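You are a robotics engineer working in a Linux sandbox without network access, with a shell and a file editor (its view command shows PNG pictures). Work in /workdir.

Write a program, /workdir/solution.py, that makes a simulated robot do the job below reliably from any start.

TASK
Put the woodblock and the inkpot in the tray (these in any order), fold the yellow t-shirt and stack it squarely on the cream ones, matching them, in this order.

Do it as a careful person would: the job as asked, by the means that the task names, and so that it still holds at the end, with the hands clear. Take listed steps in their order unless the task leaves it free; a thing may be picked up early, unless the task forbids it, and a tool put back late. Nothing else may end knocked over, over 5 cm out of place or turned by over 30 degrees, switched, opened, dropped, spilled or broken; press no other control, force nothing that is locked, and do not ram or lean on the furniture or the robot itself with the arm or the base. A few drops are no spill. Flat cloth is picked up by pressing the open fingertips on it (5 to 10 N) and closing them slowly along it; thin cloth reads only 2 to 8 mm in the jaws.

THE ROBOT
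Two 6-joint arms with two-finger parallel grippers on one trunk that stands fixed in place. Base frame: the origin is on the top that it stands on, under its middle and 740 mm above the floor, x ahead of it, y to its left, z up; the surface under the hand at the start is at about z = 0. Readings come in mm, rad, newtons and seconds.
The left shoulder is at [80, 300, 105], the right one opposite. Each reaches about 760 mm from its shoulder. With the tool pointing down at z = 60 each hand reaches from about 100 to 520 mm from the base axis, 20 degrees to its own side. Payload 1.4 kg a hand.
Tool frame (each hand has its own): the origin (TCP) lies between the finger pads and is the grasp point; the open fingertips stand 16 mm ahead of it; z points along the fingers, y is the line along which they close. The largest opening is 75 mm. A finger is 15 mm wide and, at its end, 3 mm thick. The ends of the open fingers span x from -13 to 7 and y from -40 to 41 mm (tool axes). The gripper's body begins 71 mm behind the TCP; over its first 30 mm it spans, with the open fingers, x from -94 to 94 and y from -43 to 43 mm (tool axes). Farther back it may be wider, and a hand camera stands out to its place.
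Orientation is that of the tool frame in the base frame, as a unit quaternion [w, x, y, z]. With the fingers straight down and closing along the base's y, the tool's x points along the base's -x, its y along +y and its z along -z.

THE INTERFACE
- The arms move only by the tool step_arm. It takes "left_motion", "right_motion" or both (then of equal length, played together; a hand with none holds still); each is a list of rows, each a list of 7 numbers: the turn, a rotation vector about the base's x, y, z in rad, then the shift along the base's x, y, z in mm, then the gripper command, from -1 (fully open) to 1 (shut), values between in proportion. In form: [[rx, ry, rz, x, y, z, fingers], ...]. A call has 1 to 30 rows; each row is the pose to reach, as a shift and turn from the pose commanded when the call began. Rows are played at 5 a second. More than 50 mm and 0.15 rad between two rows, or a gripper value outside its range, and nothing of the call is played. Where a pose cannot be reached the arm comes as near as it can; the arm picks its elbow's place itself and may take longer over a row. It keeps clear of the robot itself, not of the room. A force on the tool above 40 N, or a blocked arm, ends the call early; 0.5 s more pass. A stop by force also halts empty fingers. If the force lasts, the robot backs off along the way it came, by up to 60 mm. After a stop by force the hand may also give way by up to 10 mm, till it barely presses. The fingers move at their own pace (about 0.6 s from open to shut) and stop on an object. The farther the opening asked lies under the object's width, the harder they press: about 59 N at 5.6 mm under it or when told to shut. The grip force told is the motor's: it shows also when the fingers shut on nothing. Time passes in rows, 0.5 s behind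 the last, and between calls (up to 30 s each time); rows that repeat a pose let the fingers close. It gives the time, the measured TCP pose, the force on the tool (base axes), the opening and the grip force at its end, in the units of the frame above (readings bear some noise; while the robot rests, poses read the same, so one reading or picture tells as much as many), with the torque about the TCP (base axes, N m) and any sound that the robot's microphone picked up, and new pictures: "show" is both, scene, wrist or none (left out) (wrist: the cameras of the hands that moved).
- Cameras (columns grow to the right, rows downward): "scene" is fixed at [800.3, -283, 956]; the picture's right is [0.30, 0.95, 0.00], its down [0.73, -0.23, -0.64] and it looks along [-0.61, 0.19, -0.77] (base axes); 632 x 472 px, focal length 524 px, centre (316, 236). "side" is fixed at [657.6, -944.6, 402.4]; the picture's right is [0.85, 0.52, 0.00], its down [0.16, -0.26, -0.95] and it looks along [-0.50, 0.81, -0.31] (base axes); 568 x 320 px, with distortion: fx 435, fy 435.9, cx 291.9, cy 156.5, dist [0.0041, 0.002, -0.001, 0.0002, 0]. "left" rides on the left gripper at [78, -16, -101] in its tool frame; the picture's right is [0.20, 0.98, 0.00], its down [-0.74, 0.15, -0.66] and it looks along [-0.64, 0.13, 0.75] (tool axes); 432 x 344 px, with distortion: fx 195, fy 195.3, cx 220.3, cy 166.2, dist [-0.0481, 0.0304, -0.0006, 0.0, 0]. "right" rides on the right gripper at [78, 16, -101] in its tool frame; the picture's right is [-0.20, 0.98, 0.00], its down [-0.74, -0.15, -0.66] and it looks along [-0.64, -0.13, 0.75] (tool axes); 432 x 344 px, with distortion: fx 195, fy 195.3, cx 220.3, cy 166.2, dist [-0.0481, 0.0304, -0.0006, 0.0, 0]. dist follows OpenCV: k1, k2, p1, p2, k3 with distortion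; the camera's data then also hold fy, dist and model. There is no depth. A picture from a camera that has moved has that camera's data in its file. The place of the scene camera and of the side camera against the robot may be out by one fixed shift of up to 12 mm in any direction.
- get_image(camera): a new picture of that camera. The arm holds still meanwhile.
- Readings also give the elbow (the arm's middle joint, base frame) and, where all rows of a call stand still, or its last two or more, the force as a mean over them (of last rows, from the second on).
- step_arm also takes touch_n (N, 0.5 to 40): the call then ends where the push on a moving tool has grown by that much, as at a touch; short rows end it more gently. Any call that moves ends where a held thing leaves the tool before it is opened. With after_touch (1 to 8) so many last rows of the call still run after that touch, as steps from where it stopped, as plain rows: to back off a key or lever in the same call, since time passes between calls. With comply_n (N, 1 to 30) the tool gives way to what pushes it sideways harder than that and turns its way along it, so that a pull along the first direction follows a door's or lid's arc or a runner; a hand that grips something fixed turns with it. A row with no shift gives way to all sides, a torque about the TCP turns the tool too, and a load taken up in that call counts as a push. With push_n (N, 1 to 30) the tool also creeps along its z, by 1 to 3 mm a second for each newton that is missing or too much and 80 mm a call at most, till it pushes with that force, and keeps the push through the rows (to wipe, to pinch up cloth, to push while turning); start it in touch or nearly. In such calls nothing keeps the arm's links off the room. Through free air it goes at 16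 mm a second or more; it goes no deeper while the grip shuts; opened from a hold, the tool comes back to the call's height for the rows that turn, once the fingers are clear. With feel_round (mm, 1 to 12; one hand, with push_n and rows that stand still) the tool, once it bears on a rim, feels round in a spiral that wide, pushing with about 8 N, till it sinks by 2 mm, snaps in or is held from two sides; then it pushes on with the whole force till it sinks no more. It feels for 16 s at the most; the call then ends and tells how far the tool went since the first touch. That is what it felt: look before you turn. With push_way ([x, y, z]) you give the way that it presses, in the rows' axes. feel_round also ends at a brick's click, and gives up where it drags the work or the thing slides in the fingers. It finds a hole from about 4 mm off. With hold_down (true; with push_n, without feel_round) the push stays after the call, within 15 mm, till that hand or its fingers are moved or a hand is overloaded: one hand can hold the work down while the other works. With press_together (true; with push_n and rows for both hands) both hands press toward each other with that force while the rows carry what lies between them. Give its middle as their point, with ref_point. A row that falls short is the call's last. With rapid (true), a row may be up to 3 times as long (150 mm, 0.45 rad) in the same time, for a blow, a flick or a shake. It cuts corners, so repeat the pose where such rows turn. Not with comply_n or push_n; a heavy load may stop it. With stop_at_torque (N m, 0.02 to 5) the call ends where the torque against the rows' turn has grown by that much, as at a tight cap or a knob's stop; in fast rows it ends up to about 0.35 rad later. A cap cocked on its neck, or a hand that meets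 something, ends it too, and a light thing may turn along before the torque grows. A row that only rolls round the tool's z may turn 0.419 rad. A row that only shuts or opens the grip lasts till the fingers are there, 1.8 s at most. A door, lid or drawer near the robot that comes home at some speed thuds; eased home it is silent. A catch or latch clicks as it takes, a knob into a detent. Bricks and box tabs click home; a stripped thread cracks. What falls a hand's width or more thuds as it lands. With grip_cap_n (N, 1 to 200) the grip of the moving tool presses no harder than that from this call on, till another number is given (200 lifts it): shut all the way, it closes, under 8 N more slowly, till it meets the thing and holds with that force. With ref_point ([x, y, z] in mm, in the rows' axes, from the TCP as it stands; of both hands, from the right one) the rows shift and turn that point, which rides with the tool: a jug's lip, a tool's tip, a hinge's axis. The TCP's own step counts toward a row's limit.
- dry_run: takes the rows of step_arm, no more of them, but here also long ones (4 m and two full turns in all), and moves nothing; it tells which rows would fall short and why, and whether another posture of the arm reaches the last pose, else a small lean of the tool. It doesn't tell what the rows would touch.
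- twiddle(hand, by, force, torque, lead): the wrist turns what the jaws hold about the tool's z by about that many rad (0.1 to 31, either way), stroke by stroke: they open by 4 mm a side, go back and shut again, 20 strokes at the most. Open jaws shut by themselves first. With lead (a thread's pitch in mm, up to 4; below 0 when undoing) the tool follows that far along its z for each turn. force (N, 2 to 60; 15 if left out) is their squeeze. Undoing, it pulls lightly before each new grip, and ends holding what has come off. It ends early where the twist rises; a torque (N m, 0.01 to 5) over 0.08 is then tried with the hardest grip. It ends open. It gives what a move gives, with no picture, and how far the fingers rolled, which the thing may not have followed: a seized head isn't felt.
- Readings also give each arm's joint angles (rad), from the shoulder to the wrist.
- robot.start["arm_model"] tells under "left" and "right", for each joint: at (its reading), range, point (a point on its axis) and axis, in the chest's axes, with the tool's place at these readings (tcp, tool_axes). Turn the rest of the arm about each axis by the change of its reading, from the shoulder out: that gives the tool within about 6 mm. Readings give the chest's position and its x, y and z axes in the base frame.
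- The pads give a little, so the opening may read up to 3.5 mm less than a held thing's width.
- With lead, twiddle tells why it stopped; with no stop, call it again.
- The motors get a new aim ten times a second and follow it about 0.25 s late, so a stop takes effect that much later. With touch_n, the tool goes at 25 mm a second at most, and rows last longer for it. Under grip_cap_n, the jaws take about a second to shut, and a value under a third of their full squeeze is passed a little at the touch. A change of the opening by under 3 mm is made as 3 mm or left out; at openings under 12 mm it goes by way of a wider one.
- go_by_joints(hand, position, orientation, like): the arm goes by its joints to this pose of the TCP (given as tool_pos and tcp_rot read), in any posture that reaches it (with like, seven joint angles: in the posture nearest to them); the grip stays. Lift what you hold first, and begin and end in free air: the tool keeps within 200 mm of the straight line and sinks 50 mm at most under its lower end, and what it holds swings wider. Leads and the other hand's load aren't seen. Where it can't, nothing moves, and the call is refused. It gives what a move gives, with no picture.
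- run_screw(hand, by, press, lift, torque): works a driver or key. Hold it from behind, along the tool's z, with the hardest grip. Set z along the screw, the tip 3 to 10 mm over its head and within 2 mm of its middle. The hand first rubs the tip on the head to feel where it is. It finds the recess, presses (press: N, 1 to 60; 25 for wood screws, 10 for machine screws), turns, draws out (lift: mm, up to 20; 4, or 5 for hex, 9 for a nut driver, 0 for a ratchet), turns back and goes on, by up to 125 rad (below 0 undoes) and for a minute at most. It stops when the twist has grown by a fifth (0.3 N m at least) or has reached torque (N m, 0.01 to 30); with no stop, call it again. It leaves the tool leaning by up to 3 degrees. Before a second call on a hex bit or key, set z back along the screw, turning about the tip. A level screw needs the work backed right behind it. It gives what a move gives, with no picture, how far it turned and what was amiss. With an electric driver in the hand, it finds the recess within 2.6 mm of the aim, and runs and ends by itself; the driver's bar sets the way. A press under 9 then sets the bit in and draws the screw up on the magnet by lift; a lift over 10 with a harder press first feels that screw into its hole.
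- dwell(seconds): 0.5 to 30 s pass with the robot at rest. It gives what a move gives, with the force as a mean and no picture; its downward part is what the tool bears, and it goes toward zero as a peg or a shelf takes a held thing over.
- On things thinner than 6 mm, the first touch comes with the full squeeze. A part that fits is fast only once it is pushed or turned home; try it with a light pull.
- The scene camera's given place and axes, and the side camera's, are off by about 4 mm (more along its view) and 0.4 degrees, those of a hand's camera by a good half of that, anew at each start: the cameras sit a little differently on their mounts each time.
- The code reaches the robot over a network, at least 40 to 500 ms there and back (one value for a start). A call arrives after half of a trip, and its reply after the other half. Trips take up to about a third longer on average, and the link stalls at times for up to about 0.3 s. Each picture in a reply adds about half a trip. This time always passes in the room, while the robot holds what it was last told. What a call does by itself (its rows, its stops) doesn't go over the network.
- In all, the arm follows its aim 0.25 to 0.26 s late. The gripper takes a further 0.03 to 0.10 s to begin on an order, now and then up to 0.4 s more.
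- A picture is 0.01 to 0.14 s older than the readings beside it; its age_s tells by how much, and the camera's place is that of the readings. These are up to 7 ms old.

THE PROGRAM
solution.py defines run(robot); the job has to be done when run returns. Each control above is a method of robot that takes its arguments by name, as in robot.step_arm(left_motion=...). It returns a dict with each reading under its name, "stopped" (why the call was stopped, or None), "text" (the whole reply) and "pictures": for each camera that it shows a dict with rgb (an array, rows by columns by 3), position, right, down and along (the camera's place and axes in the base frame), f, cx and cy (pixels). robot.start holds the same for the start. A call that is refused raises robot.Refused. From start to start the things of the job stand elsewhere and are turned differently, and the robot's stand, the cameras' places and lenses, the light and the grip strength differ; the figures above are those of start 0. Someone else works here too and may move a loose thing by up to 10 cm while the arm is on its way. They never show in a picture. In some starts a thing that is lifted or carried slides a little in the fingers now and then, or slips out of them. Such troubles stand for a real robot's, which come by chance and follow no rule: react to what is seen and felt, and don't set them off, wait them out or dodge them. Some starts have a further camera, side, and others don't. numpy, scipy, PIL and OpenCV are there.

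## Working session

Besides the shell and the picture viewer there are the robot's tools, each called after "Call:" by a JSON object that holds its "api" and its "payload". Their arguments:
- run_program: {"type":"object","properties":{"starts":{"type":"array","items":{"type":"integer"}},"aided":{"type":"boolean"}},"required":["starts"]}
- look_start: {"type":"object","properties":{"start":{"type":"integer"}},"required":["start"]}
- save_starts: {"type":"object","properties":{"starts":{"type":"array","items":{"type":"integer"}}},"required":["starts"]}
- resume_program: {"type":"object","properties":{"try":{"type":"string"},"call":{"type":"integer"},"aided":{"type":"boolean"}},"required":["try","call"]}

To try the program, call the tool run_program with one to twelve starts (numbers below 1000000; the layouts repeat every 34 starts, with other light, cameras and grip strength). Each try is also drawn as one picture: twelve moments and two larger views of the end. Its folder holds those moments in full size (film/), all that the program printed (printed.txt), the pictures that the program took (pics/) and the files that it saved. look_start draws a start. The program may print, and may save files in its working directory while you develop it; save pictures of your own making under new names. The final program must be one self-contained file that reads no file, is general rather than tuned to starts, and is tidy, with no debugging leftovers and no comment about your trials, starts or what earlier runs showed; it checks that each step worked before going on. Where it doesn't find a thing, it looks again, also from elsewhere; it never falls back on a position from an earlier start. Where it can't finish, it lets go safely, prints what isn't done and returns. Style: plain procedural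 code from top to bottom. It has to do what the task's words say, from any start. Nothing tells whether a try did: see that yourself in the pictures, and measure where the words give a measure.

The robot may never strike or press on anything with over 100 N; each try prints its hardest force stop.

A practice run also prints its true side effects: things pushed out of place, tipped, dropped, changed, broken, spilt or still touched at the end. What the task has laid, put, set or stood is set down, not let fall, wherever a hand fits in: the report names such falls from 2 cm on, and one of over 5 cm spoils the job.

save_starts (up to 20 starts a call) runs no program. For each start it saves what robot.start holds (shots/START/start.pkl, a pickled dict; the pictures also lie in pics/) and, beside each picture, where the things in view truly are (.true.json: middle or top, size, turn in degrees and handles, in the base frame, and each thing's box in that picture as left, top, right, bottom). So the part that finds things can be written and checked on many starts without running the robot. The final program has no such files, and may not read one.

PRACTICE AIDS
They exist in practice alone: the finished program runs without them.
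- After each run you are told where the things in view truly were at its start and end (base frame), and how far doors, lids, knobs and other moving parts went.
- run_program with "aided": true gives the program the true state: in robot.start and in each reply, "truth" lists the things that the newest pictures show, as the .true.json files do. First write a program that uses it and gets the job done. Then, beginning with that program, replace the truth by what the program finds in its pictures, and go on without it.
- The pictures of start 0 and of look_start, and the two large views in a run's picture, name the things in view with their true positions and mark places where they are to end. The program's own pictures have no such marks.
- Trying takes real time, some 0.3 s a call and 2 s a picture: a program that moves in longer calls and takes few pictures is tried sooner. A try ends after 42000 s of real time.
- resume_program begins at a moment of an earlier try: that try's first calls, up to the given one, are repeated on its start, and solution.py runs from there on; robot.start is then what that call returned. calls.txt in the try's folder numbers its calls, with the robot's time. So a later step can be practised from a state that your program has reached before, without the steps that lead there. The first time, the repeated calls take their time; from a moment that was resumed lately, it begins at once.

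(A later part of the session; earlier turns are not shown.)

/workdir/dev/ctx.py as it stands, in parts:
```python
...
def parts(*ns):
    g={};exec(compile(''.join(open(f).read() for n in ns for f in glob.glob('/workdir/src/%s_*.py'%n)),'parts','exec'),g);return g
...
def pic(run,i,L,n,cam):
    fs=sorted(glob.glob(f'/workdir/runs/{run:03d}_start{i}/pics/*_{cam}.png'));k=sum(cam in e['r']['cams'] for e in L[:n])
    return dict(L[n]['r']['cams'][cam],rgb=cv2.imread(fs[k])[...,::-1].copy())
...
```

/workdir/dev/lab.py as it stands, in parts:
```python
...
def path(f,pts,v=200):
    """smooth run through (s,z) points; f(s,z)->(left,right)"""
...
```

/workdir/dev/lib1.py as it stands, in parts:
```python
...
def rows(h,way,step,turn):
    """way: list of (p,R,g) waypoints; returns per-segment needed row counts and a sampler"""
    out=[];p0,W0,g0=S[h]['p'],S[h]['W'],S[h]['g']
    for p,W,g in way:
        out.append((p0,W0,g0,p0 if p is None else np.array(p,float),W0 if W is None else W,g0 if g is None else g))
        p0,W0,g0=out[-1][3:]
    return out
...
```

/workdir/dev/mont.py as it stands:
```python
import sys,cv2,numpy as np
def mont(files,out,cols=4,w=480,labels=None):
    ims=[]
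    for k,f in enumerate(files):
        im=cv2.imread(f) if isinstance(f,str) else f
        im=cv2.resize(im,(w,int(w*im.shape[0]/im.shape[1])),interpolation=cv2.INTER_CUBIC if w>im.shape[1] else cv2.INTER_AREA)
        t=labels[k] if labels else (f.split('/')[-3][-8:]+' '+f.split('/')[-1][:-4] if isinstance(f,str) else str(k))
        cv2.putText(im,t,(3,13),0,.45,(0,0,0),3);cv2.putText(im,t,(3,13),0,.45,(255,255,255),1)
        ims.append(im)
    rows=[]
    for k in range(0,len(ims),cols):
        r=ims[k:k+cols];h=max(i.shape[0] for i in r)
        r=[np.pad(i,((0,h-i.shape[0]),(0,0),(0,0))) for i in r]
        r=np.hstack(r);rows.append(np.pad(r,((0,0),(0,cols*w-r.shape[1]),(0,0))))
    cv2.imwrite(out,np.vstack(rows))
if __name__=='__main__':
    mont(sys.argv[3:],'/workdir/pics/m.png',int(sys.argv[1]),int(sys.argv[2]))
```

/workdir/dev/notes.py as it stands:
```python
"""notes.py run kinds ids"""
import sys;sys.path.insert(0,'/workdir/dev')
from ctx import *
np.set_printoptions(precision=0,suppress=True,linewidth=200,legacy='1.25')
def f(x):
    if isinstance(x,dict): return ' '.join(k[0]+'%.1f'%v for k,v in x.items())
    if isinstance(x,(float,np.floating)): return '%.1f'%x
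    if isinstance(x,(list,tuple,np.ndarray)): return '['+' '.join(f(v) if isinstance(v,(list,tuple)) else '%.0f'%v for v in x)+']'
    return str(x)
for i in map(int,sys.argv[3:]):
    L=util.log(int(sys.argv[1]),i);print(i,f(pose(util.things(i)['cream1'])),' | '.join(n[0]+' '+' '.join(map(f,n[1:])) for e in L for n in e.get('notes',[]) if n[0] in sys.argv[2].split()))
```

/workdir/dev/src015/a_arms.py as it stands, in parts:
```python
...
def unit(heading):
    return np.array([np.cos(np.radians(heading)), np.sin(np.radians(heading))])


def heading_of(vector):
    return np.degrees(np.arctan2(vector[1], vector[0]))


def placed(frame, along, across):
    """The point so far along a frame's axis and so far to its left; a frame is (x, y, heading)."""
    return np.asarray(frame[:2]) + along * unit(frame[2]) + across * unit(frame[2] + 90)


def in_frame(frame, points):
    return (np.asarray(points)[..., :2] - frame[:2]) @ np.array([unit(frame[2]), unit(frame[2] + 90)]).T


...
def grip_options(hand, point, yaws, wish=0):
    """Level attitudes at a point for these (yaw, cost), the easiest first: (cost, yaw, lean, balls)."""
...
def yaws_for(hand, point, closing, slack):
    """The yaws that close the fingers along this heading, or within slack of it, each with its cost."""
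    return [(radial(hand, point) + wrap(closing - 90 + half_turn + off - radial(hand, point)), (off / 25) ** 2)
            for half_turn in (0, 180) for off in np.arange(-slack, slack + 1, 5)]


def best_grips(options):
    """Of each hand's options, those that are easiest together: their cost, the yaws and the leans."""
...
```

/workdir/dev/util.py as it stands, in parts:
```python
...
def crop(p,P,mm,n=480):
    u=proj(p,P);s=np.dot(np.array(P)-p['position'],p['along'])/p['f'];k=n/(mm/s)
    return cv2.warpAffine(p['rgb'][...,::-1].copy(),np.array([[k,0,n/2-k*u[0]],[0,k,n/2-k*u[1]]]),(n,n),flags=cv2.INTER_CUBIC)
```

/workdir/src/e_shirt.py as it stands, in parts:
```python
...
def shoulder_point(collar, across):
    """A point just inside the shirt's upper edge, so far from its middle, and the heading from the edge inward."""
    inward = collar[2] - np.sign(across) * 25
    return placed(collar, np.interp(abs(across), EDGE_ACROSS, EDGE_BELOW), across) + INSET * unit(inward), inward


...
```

View /workdir/pics/m.png

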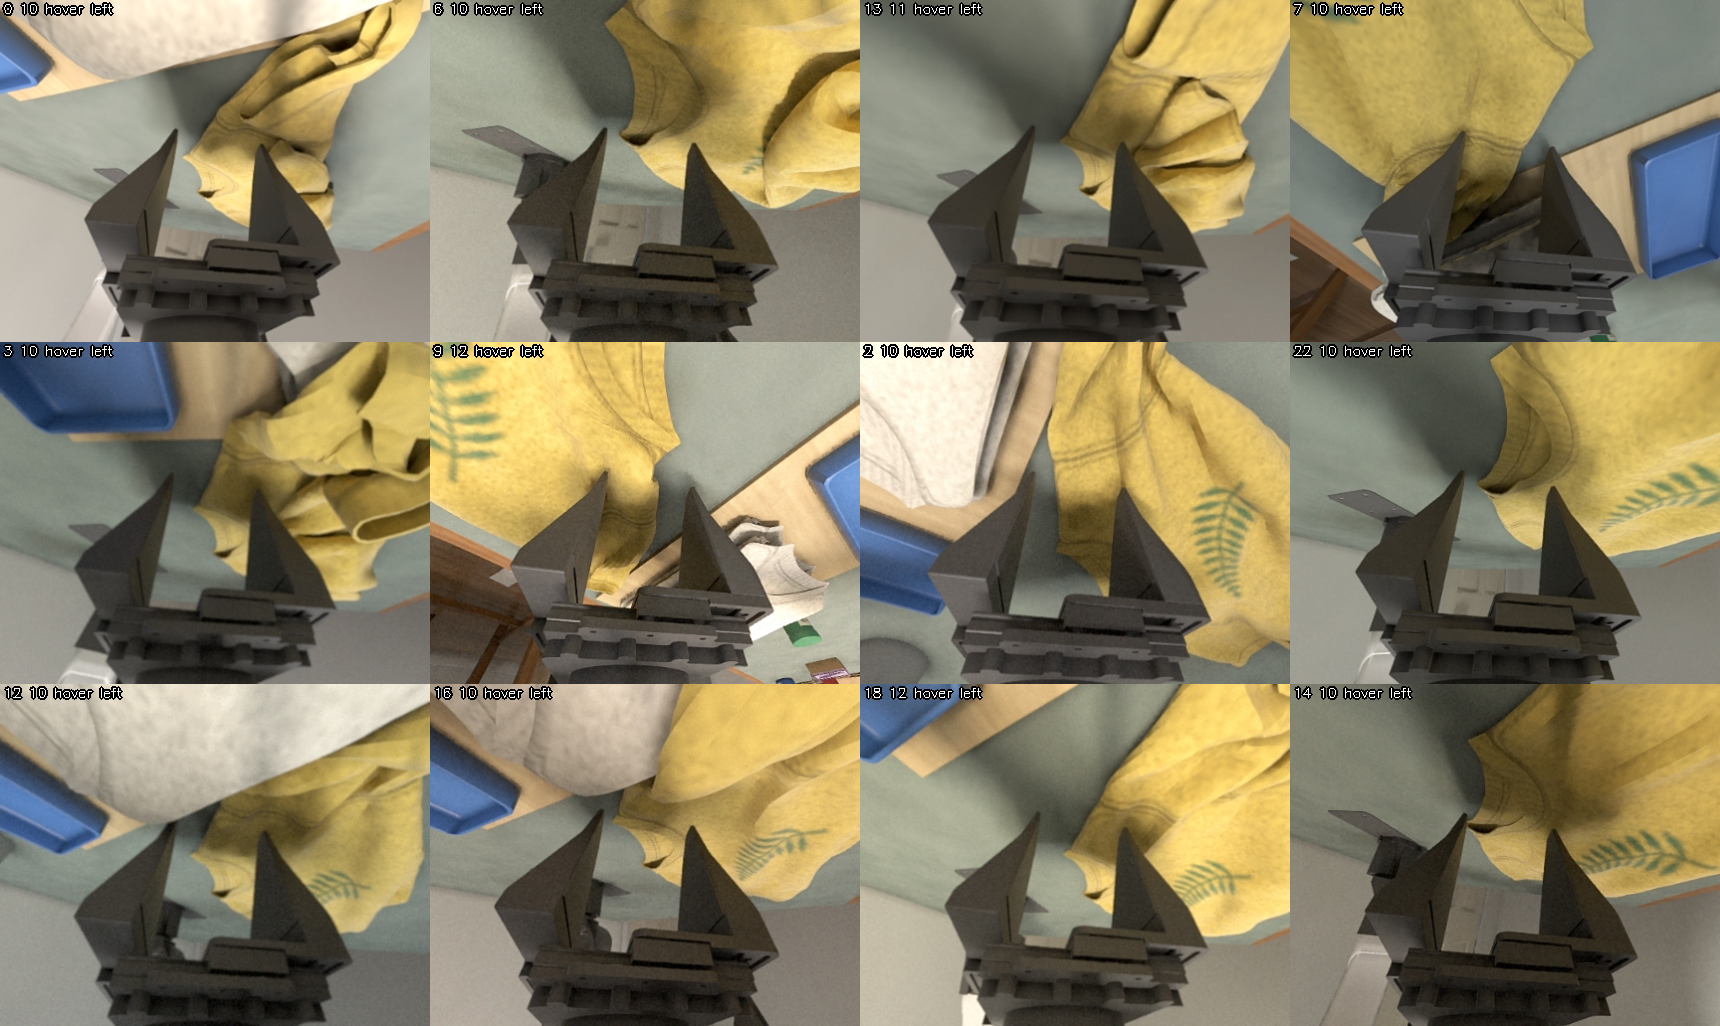

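```bash
cd /workdir && python3 - <<'E'
import sys;sys.path.insert(0,'dev')
from ctx import *
L=util.log(16,7)
for n,e in enumerate(L): print(n,e['tag'],list(e['r']['cams']),e.get('notes'))
E
C=4 W=430 python3 dev/t18.py 16 see_shirt.clear_view:scene:-1:640 0 6 13 7 3 9 2 22 12 16 18 14; python3 dev/notes.py 16 "collar1 held" 0 6 13 7 3 9 2 22 12 16 18 14
```

```text
0 start ['scene', 'right', 'left', 'side'] [('tray', [0.96])]
1 survey.clear_view ['scene'] [('variant', (10, 80, 55)), ('tray', [0.96]), ('pile', [0.91])]
2 drag_out.clear_view ['scene'] []
3 drag_out.hover ['right'] []
4 drag_out.pinch ['right'] []
5 drag_out.pinch ['right'] [('held', {'right': 1.9})]
6 drag_out.carry [] []
7 drag_out.let_go ['right'] []
8 see_shirt.clear_view ['scene'] [('collar1', np.float64(1.8054666602254226), array([ 248.31830599, -208.8       ,  -27.18333333]), array([ 257.91830599, -260.        ,  -14.        ]))]
9  ['left'] []
10 hover ['right', 'left'] []
0 [359 42 -2] held r2.6 | collar1 1.3 [223 -237 -18] [212 -260 -14]
6 [362 -27 -12] held r5.9 | collar1 2.5 [209 -296 -7] [242 -260 -14]
13 [382 62 -1] held r2.4 | collar1 1.1 [216 -245 -13] [200 -260 -14]
7 [394 28 -1] held r1.9 | collar1 1.8 [248 -209 -27] [258 -260 -14]
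3 [430 -12 -9] held r2.9 | collar1 1.8 [221 -243 -6] [200 -260 -14]
9 [339 78 7] held r4.2 | collar1 4.1 [213 -192 -31] [260 -260 -14]
2 [401 40 0] held r2.6 | collar1 1.6 [261 -192 -34] [255 -260 -14]
22 [389 -15 -15] held r2.6 | collar1 2.4 [200 -280 -12] [250 -260 -14]
12 [366 27 2] held r2.5 | collar1 2.0 [225 -205 -22] [246 -260 -14]
16 [370 -19 -5] held r2.7 | collar1 2.1 [221 -223 -18] [244 -260 -14]
18 [373 79 9] held r3.0 | collar1 1.0 [202 -236 -7] [206 -260 -14]
14 [368 34 -12] held r3.0 | collar1 2.8 [224 -287 -11] [253 -260 -14]
```

View /workdir/pics/m.png

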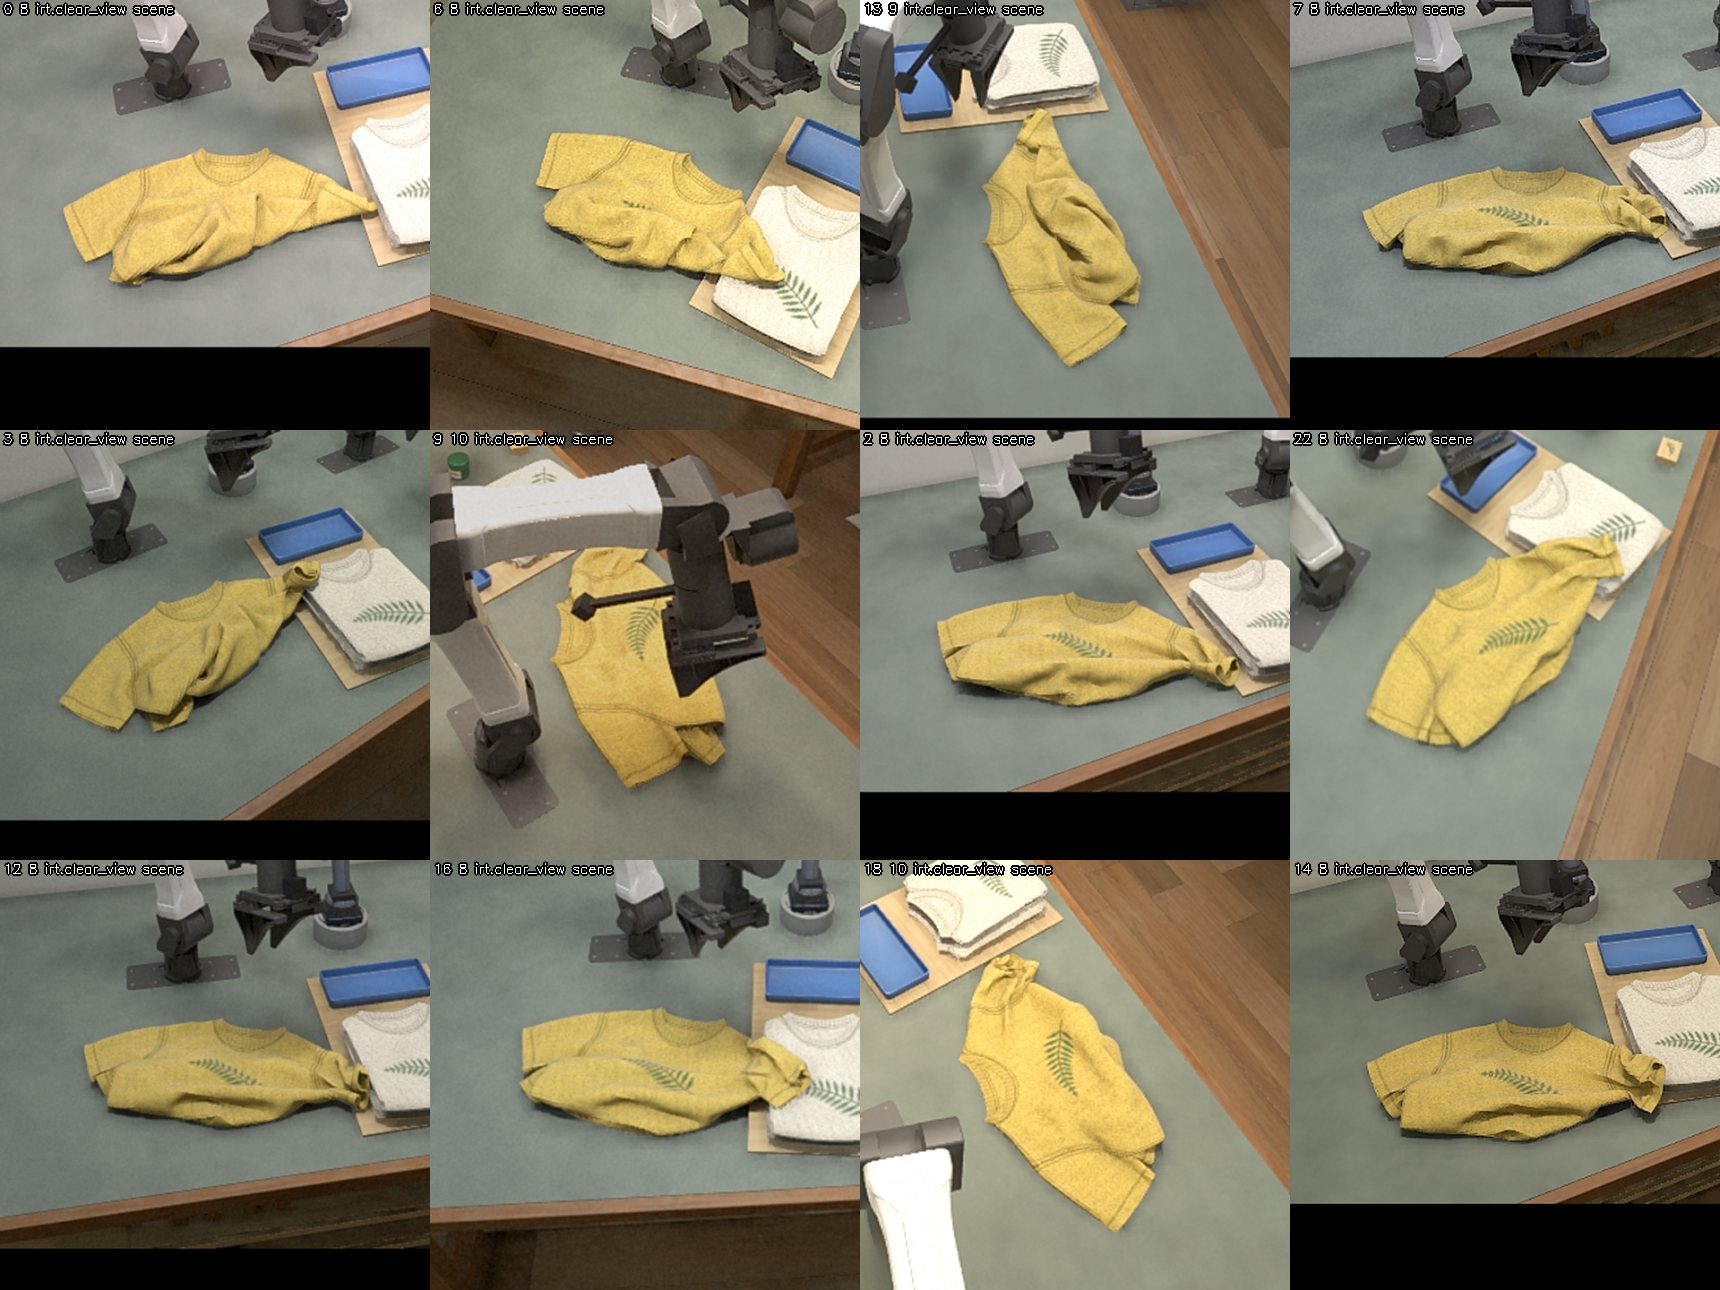

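```bash
cd /workdir && cat > dev/t33.py <<'E'
"""left shoulder from above in several cameras: t33.py run ids"""
import sys;sys.path.insert(0,'/workdir/dev')
from ctx import *
import os
run=int(sys.argv[1]);ims=[];labs=[]
for i in map(int,sys.argv[2:]):
    L=util.log(run,i)
    y=[util.yel(e) for e in L if util.yel(e)][-1]
    c=np.array(y['own_corners'][2][:2])*.4+.6*np.array([v for k,v in y.items() if 'top' in k][0][:2])
    for tag,cam,k in (('see_shirt.clear_view','scene',-1),('','left',-1),('drag_out.let_go','right',0)):
        idx=[n for n,e in enumerate(L) if e['tag']==tag and cam in e['r']['cams']]
        p=pic(run,i,L,idx[k],cam)
        im=util.crop(p,[*c,10],260,420) if cam=='scene' else p['rgb'][...,::-1].copy()
        im=np.clip(255*(im/255.)**.9,0,255).astype(np.uint8);ims.append(im);labs.append('%d %s'%(i,cam))
mont(ims,'/workdir/pics/m.png',int(os.environ.get('C',3)),int(os.environ.get('W',520)),labs)
E
python3 - <<'E'
import sys;sys.path.insert(0,'/workdir/dev')
from ctx import *
L=util.log(16,7);print(util.yel(L[8]))
E
C=3 W=540 python3 dev/t33.py 16 12 16 18 14
```

```text
{'name': 'yellow t-shirt', 'centre': [346.0, -283.0, 13.0], 'corners': [[455.0, -64.0, 10.0], [251.0, -151.0, 3.0], [223.0, -471.0, 2.0], [365.0, -432.0, 19.0]], 'top_z': 44.0, 'own_corners': [[312.0, -435.0, 15.0], [304.0, -307.0, 19.0], [421.0, -81.0, 16.0], [219.0, -461.0, 2.0]], 'lies_open': 0.5, 'neck': [242.0, -206.0, 2.0]}Traceback (most recent call last):
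  File "/workdir/dev/t33.py", line 9, in <module>
    c=np.array(y['own_corners'][2][:2])*.4+.6*np.array([v for k,v in y.items() if 'top' in k][0][:2])
                                                       ~~~~~~~~~~~~~~~~~~~~~~~~~~~~~~~~~~~~~~~~~^^^^
TypeError: 'float' object is not subscriptable
```

```bash
cd /workdir && sed -i "s/np.array(\[v for k,v in y.items() if 'top' in k\]\[0\]\[:2\])/np.array(y['neck'][:2])/" dev/t33.py && C=3 W=540 python3 dev/t33.py 16 12 16 18 14
```

```text
(no output)
```

View /workdir/pics/m.png

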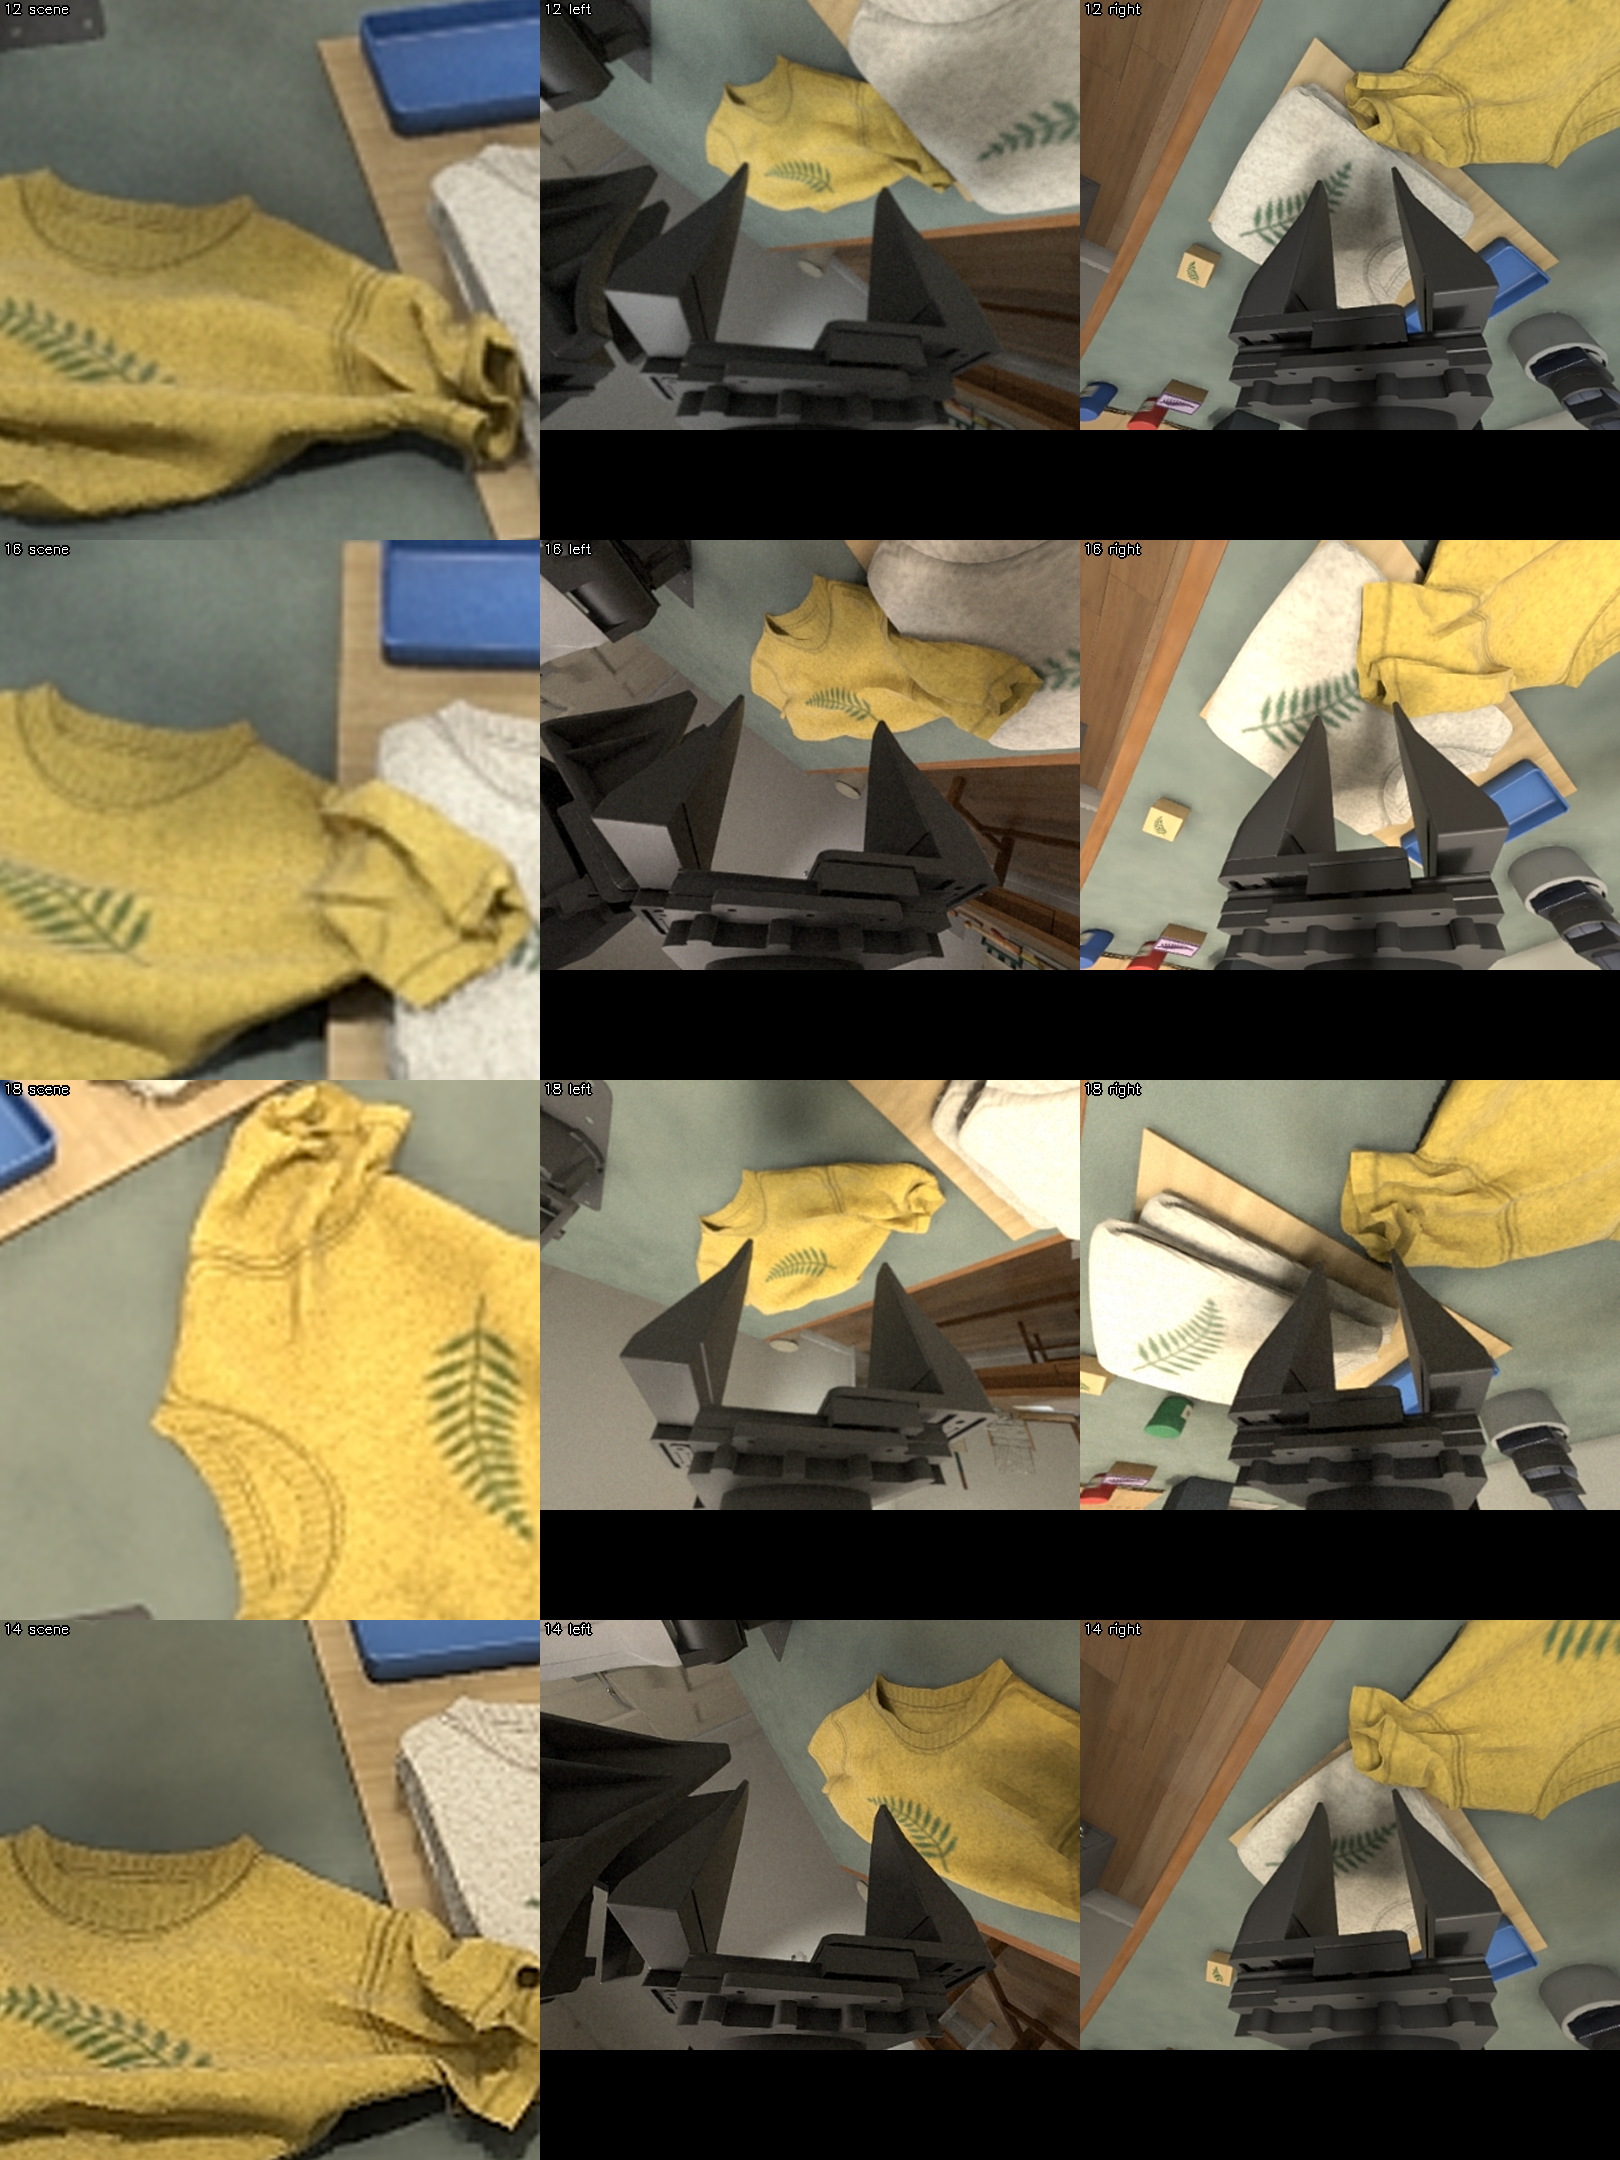

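```bash
cd /workdir && C=6 W=320 python3 dev/t18.py 16 drag_out.pinch:right:0:110:20:220:190,drag_out.pinch:right:-1:110:20:220:190 0 6 13 3 7 9 2 22 12 16 18 14
```

```text
(no output)
```

View /workdir/pics/m.png

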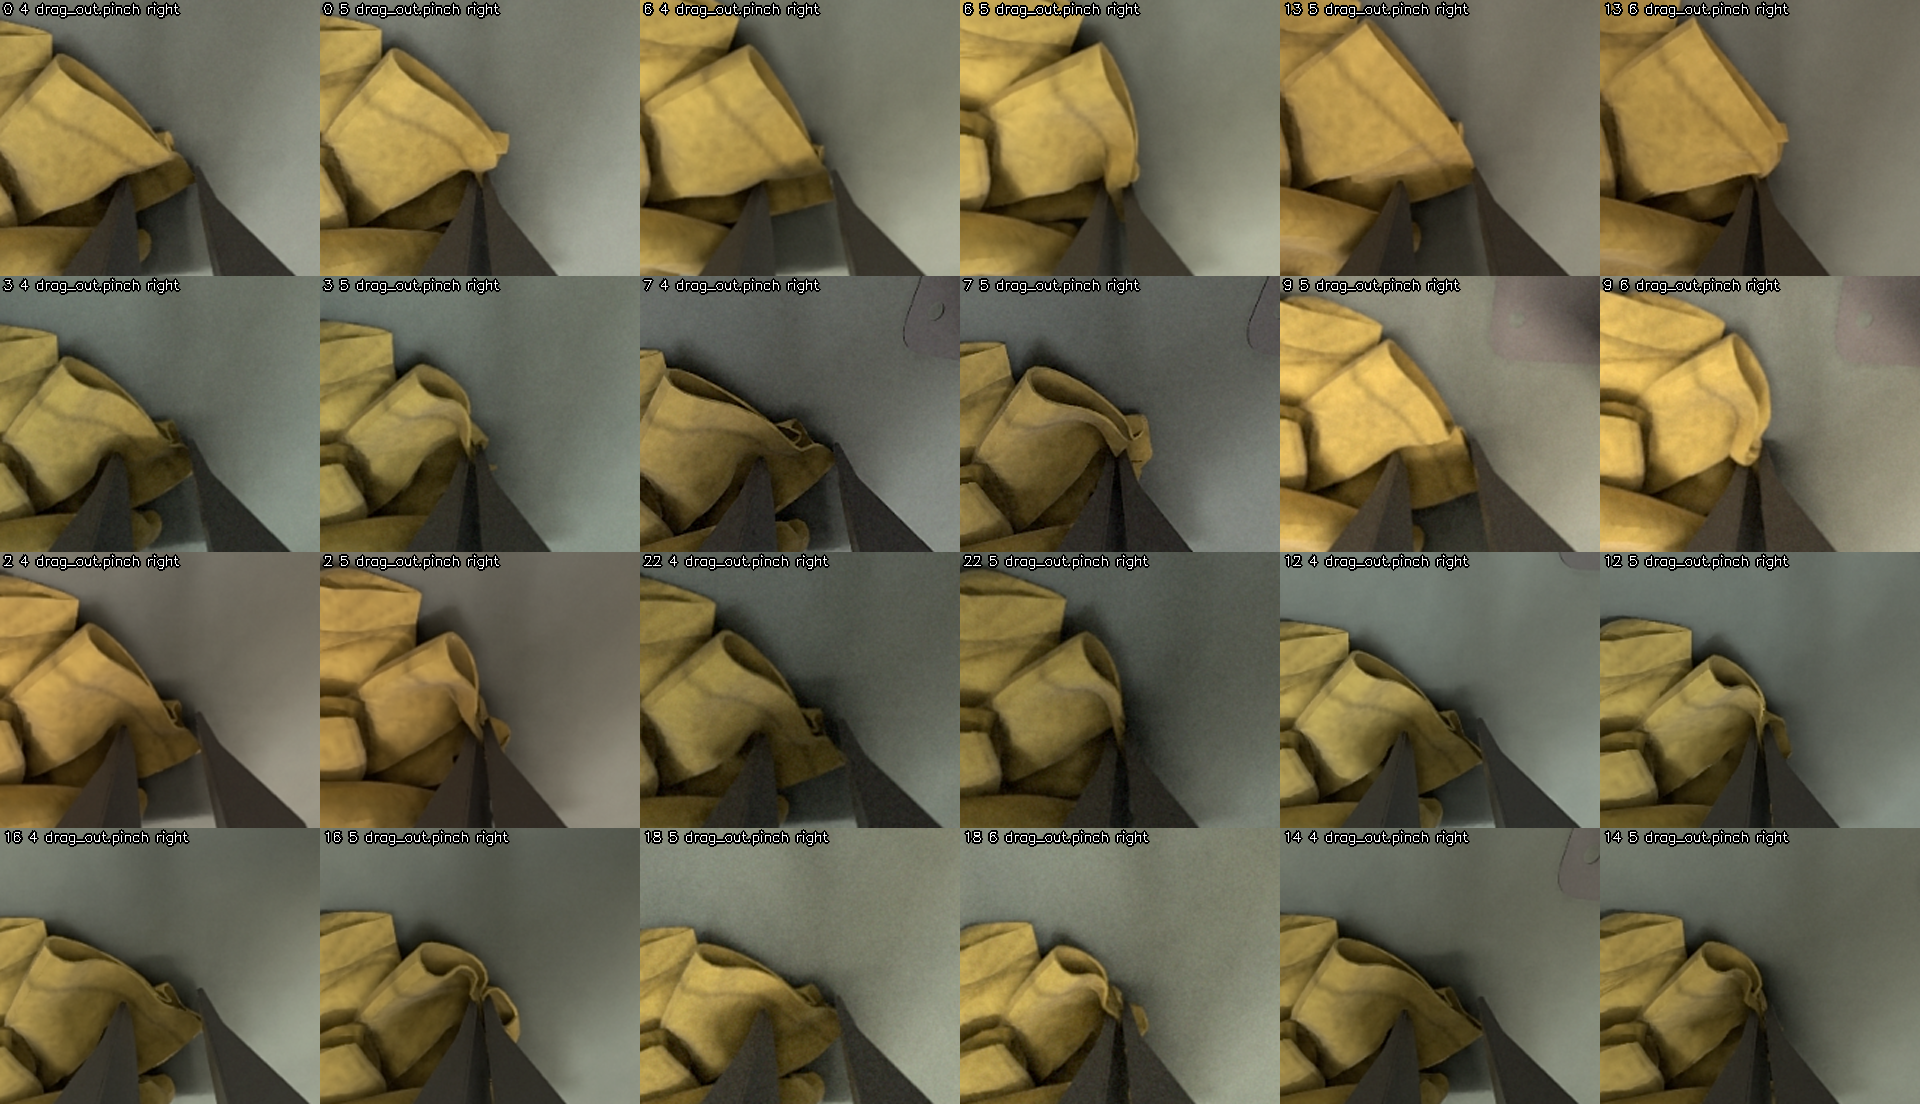

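```bash
cd /workdir
cat dev/ctx.py | head -40; cat dev/build.sh dev/pair.sh; cat > /tmp/q.py <<'E'
import sys;sys.path.insert(0,'/workdir/dev')
from ctx import *
g={}
exec(''.join(open('/workdir/src/'+f).read() for f in sorted(__import__('os').listdir('/workdir/src')) if f.endswith('.py')),g)
globals().update(g)
pile=np.array([390,20,0.]);target=np.append(placed(pile,-124,-42),0)
for h in(-10,-20,-30):
  for y in(-200,-230,-255):
    out=[]
    for x in(205,225,245,265):
        collar=np.array([x,y,h],float);points={};yaws={}
        for hand,across in {'left':105,'right':-128}.items():
            points[hand],inward=shoulder_point(collar,across)
            end=(*placed(target,*in_frame(collar,points[hand])),48)
            yaws[hand]=[(yaw,cost+grip_options(hand,end,[(yaw+target[2]-collar[2],0)])[0][0]) for yaw,cost in yaws_for(hand,points[hand],inward,25)]
        c,ys,ls=best_grips({hand:grip_options(hand,(*points[hand],0),yaws[hand]) for hand in points})
        out.append('x%d c%.1f L(%4d,%3d) R(%4d,%3d)'%(x,c,ys['left'],ls['left'],ys['right'],ls['right']))
    print(h,y,' | '.join(out))
E
python3 /tmp/q.py
```

```text
"""the program's functions, with the readings of a logged call"""
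import sys;sys.path.insert(0,'/workdir/dev');import util,numpy as np,cv2,glob
from mont import mont
def prog(f='/workdir/solution.py'):
    g={};exec(compile(open(f).read(),f,'exec'),g);return g
def parts(*ns):
    g={};exec(compile(''.join(open(f).read() for n in ns for f in glob.glob('/workdir/src/%s_*.py'%n)),'parts','exec'),g);return g
def begin(g,s):
    now=g['now'];now.clear();now.update(s);now['opening']={'left':75.,'right':75.};now['scene']=s['pictures']['scene']
    if 'table_hues' in g: now['table']={c:g['table_hues'](s['pictures'][c]) for c in('scene','left','right')};now['scene shift']=np.zeros(3)
def pic(run,i,L,n,cam):
    fs=sorted(glob.glob(f'/workdir/runs/{run:03d}_start{i}/pics/*_{cam}.png'));k=sum(cam in e['r']['cams'] for e in L[:n])
    return dict(L[n]['r']['cams'][cam],rgb=cv2.imread(fs[k])[...,::-1].copy())
def at(g,run,i,tag,k=-1):
    """sets now[] to the state after that call; returns the log entry"""
    L=util.log(run,i);idx=tag if isinstance(tag,int) else [n for n,e in enumerate(L) if e['tag']==tag and (e['r']['cams'] or 'left_tool_pos' in e['r'])][k];now=g['now']
    begin(g,dict(L[0]['r'],pictures={c:pic(run,i,L,0,c) for c in L[0]['r']['cams']}))
    for e in L[:idx+1]: now.update({a:b for a,b in e['r'].items() if a!='cams'})
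    now['pictures']={c:pic(run,i,L,idx,c) for c in L[idx]['r']['cams']};now['opening']=L[idx].get('opening');now.update(L[idx].get('state',{}));return L[idx]
def pose(x,k=90): return np.array([*x['centre'][:2],x['yaw']%180-k])
#!/bin/bash
# build.sh [extra parts]: solution.py = src + extras
cd /workdir; cat src/[a-f]_*.py "$@" > solution.py; wc -l solution.py
#!/bin/bash
# pair.sh "env a" "starts a" "env b" "starts b"
cd /workdir; export Q=1
(eval "$1 OUT=/tmp/o0.png python3 dev/sim.py $2" >/tmp/a.txt 2>&1 & eval "$3 OUT=/tmp/o1.png python3 dev/sim.py $4" >/tmp/b.txt 2>&1; wait); cat /tmp/a.txt /tmp/b.txt | grep -v "strain {}"
[ -z "$NOCLOTH" ] && python3 -c "
import cv2,numpy as np
cv2.imwrite('/workdir/pics/m.png',np.vstack([cv2.imread('/tmp/o%d.png'%k) for k in (0,1)]))"
true
-10 -200 x205 c1.0 L(-120,  5) R( -70,  0) | x225 c1.0 L(-120, 10) R( -70,  0) | x245 c1.0 L(-120, 10) R( -70,  0) | x265 c1.1 L(-120, 15) R( -70,  0)
-10 -230 x205 c1.0 L(-120, 15) R( -70,  0) | x225 c1.1 L(-120, 20) R( -70,  0) | x245 c1.1 L(-120, 20) R( -70,  0) | x265 c1.3 L(-120, 25) R( -70,  0)
-10 -255 x205 c1.1 L(-120, 20) R( -70,  0) | x225 c1.2 L(-120, 25) R( -70,  0) | x245 c1.4 L(-115, 25) R( -70,  0) | x265 c1.6 L(-115, 30) R( -69,  0)
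-20 -200 x205 c1.1 L(-130, 10) R( -80, -5) | x225 c1.2 L(-130, 15) R( -80,  0) | x245 c1.3 L(-130, 20) R( -80,  0) | x265 c1.5 L(-125, 25) R( -80,  0)
-20 -230 x205 c1.3 L(-125, 20) R( -80,  0) | x225 c1.4 L(-125, 25) R( -80,  0) | x245 c1.7 L(-120, 25) R( -80,  0) | x265 c2.1 L(-120, 30) R( -80,  0)
-20 -255 x205 c1.6 L(-120, 25) R( -79,  0) | x225 c1.9 L(-120, 30) R( -80,  0) | x245 c2.2 L(-115, 30) R( -80,  0) | x265 c2.7 L(-115, 35) R( -80,  0)
-30 -200 x205 c2.2 L(-135, 20) R( -80,-20) | x225 c2.0 L(-130, 25) R( -85,-10) | x245 c2.2 L(-125, 25) R( -90,  0) | x265 c2.7 L(-120, 30) R(  80,  0)
-30 -230 x205 c2.2 L(-130, 30) R( -90,-10) | x225 c2.5 L(-125, 30) R( -90, -5) | x245 c3.0 L(-120, 35) R( -90,  0) | x265 c3.8 L(-120, 35) R( -90,  0)
-30 -255 x205 c2.7 L(-120, 30) R( -90, -5) | x225 c3.2 L(-120, 35) R( -90,  0) | x245 c4.4 L(-120, 40) R( -90,  0) | x265 c5.8 L(  59,-30) R( -90,  0)
```

```bash
cd /workdir && cat > /tmp/tr.py <<'E'
import sys;sys.path.insert(0,'/workdir/dev')
from ctx import *
globals().update(parts('a'))
def trail(c,path,D=232):
    c=np.array(c,float)
    for a,b in zip(path,path[1:]):
        for p in np.linspace(a,b,40):
            d=np.linalg.norm(p-c)
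            if d>D: c=p+(c-p)*D/d
    return c,heading_of(path[-1]-c)
H={0:-18,13:-13,7:-27,3:-6,9:-31,2:-34,12:-22,16:-18,18:-7}
for i in (0,13,3,7,9,2,12,16,18,14,22):
    L=util.log(16,i);y0=util.yel(L[0]);y1=[util.yel(e) for e in L if util.yel(e)][-1]
    n=[k for k,e in enumerate(L) if e['tag']=='drag_out.carry'][0]
    cuff=np.array(L[n-1]['r']['right_tool_pos'][:2]);rows=np.array(L[n]['args']['right_motion'])[:,3:5]+cuff
    c,h=trail(y0['centre'][:2],[cuff,*rows])
    out=max(270-cuff[0],0)
    end=np.array([372+0.1*out,-54]);goal=end-80*unit(58)
    first=cuff+60*unit(95 if cuff[0]>230 or cuff[1]>-300 else 50)
    second=(335+0.85*out,max(first[1]+30,goal[1]-110-.3*out))
    c2,h2=trail(y0['centre'][:2],[cuff,first,np.array(second),goal,end])
    print(i,'cuff',cuff.round(),'end',rows[-1].round(),'model',c.round(),round(h-92),'true',y1['centre'][:2],H.get(i),'neck',y1['neck'][:2],'neck model',(rows[-1]-236*unit(h-32)).round(),'| new',c2.round(),round(h2-92),(end-236*unit(h2-32)).round())
E
python3 /tmp/tr.py
```

```text
0 cuff [ 244. -448.] end [378. -54.] model [ 319. -279.] -17 true [333.0, -288.0] -18 neck [230.0, -231.0] neck model [ 206. -216.] | new [ 321. -280.] -15 [ 206. -220.]
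13 cuff [ 306. -393.] end [366. -54.] model [ 328. -283.] -11 true [348.0, -281.0] -13 neck [245.0, -238.0] neck model [ 210. -232.] | new [ 333. -283.] -12 [ 215. -230.]
3 cuff [ 329. -422.] end [366. -54.] model [ 344. -285.] -7 true [354.0, -269.0] -6 neck [241.0, -237.0] neck model [ 223. -242.] | new [ 348. -285.] -8 [ 227. -240.]
7 cuff [ 144. -449.] end [422. -53.] model [ 337. -269.] -23 true [346.0, -283.0] -27 neck [242.0, -206.0] neck model [ 232. -194.] | new [ 327. -279.] -16 [ 214. -217.]
9 cuff [ 144. -423.] end [426. -54.] model [ 327. -264.] -27 true [331.0, -265.0] -31 neck [243.0, -168.0] neck model [ 227. -182.] | new [ 314. -275.] -20 [ 205. -207.]
2 cuff [ 151. -479.] end [450. -63.] model [ 339. -266.] -31 true [358.0, -273.0] -34 neck [265.0, -182.0] neck model [ 244. -179.] | new [ 325. -278.] -17 [ 212. -216.]
12 cuff [ 170. -444.] end [409. -53.] model [ 329. -270.] -22 true [340.0, -276.0] -22 neck [233.0, -203.0] neck model [ 223. -197.] | new [ 323. -278.] -17 [ 210. -216.]
16 cuff [ 177. -576.] end [407. -53.] model [ 346. -276.] -17 true [348.0, -289.0] -18 neck [236.0, -221.0] neck model [ 234. -213.] | new [ 342. -283.] -12 [ 224. -230.]
18 cuff [ 262. -428.] end [372. -54.] model [ 334. -283.] -12 true [349.0, -283.0] -7 neck [221.0, -241.0] neck model [ 216. -231.] | new [ 335. -283.] -11 [ 217. -231.]
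14 cuff [ 156. -439.] end [447. -63.] model [ 339. -268.] -30 true [353.0, -260.0] None neck [255.0, -175.0] neck model [ 243. -181.] | new [ 325. -279.] -17 [ 212. -216.]
22 cuff [ 160. -450.] end [445. -63.] model [ 334. -267.] -31 true [351.0, -264.0] None neck [257.0, -178.0] neck model [ 239. -179.] | new [ 322. -278.] -17 [ 210. -214.]
```

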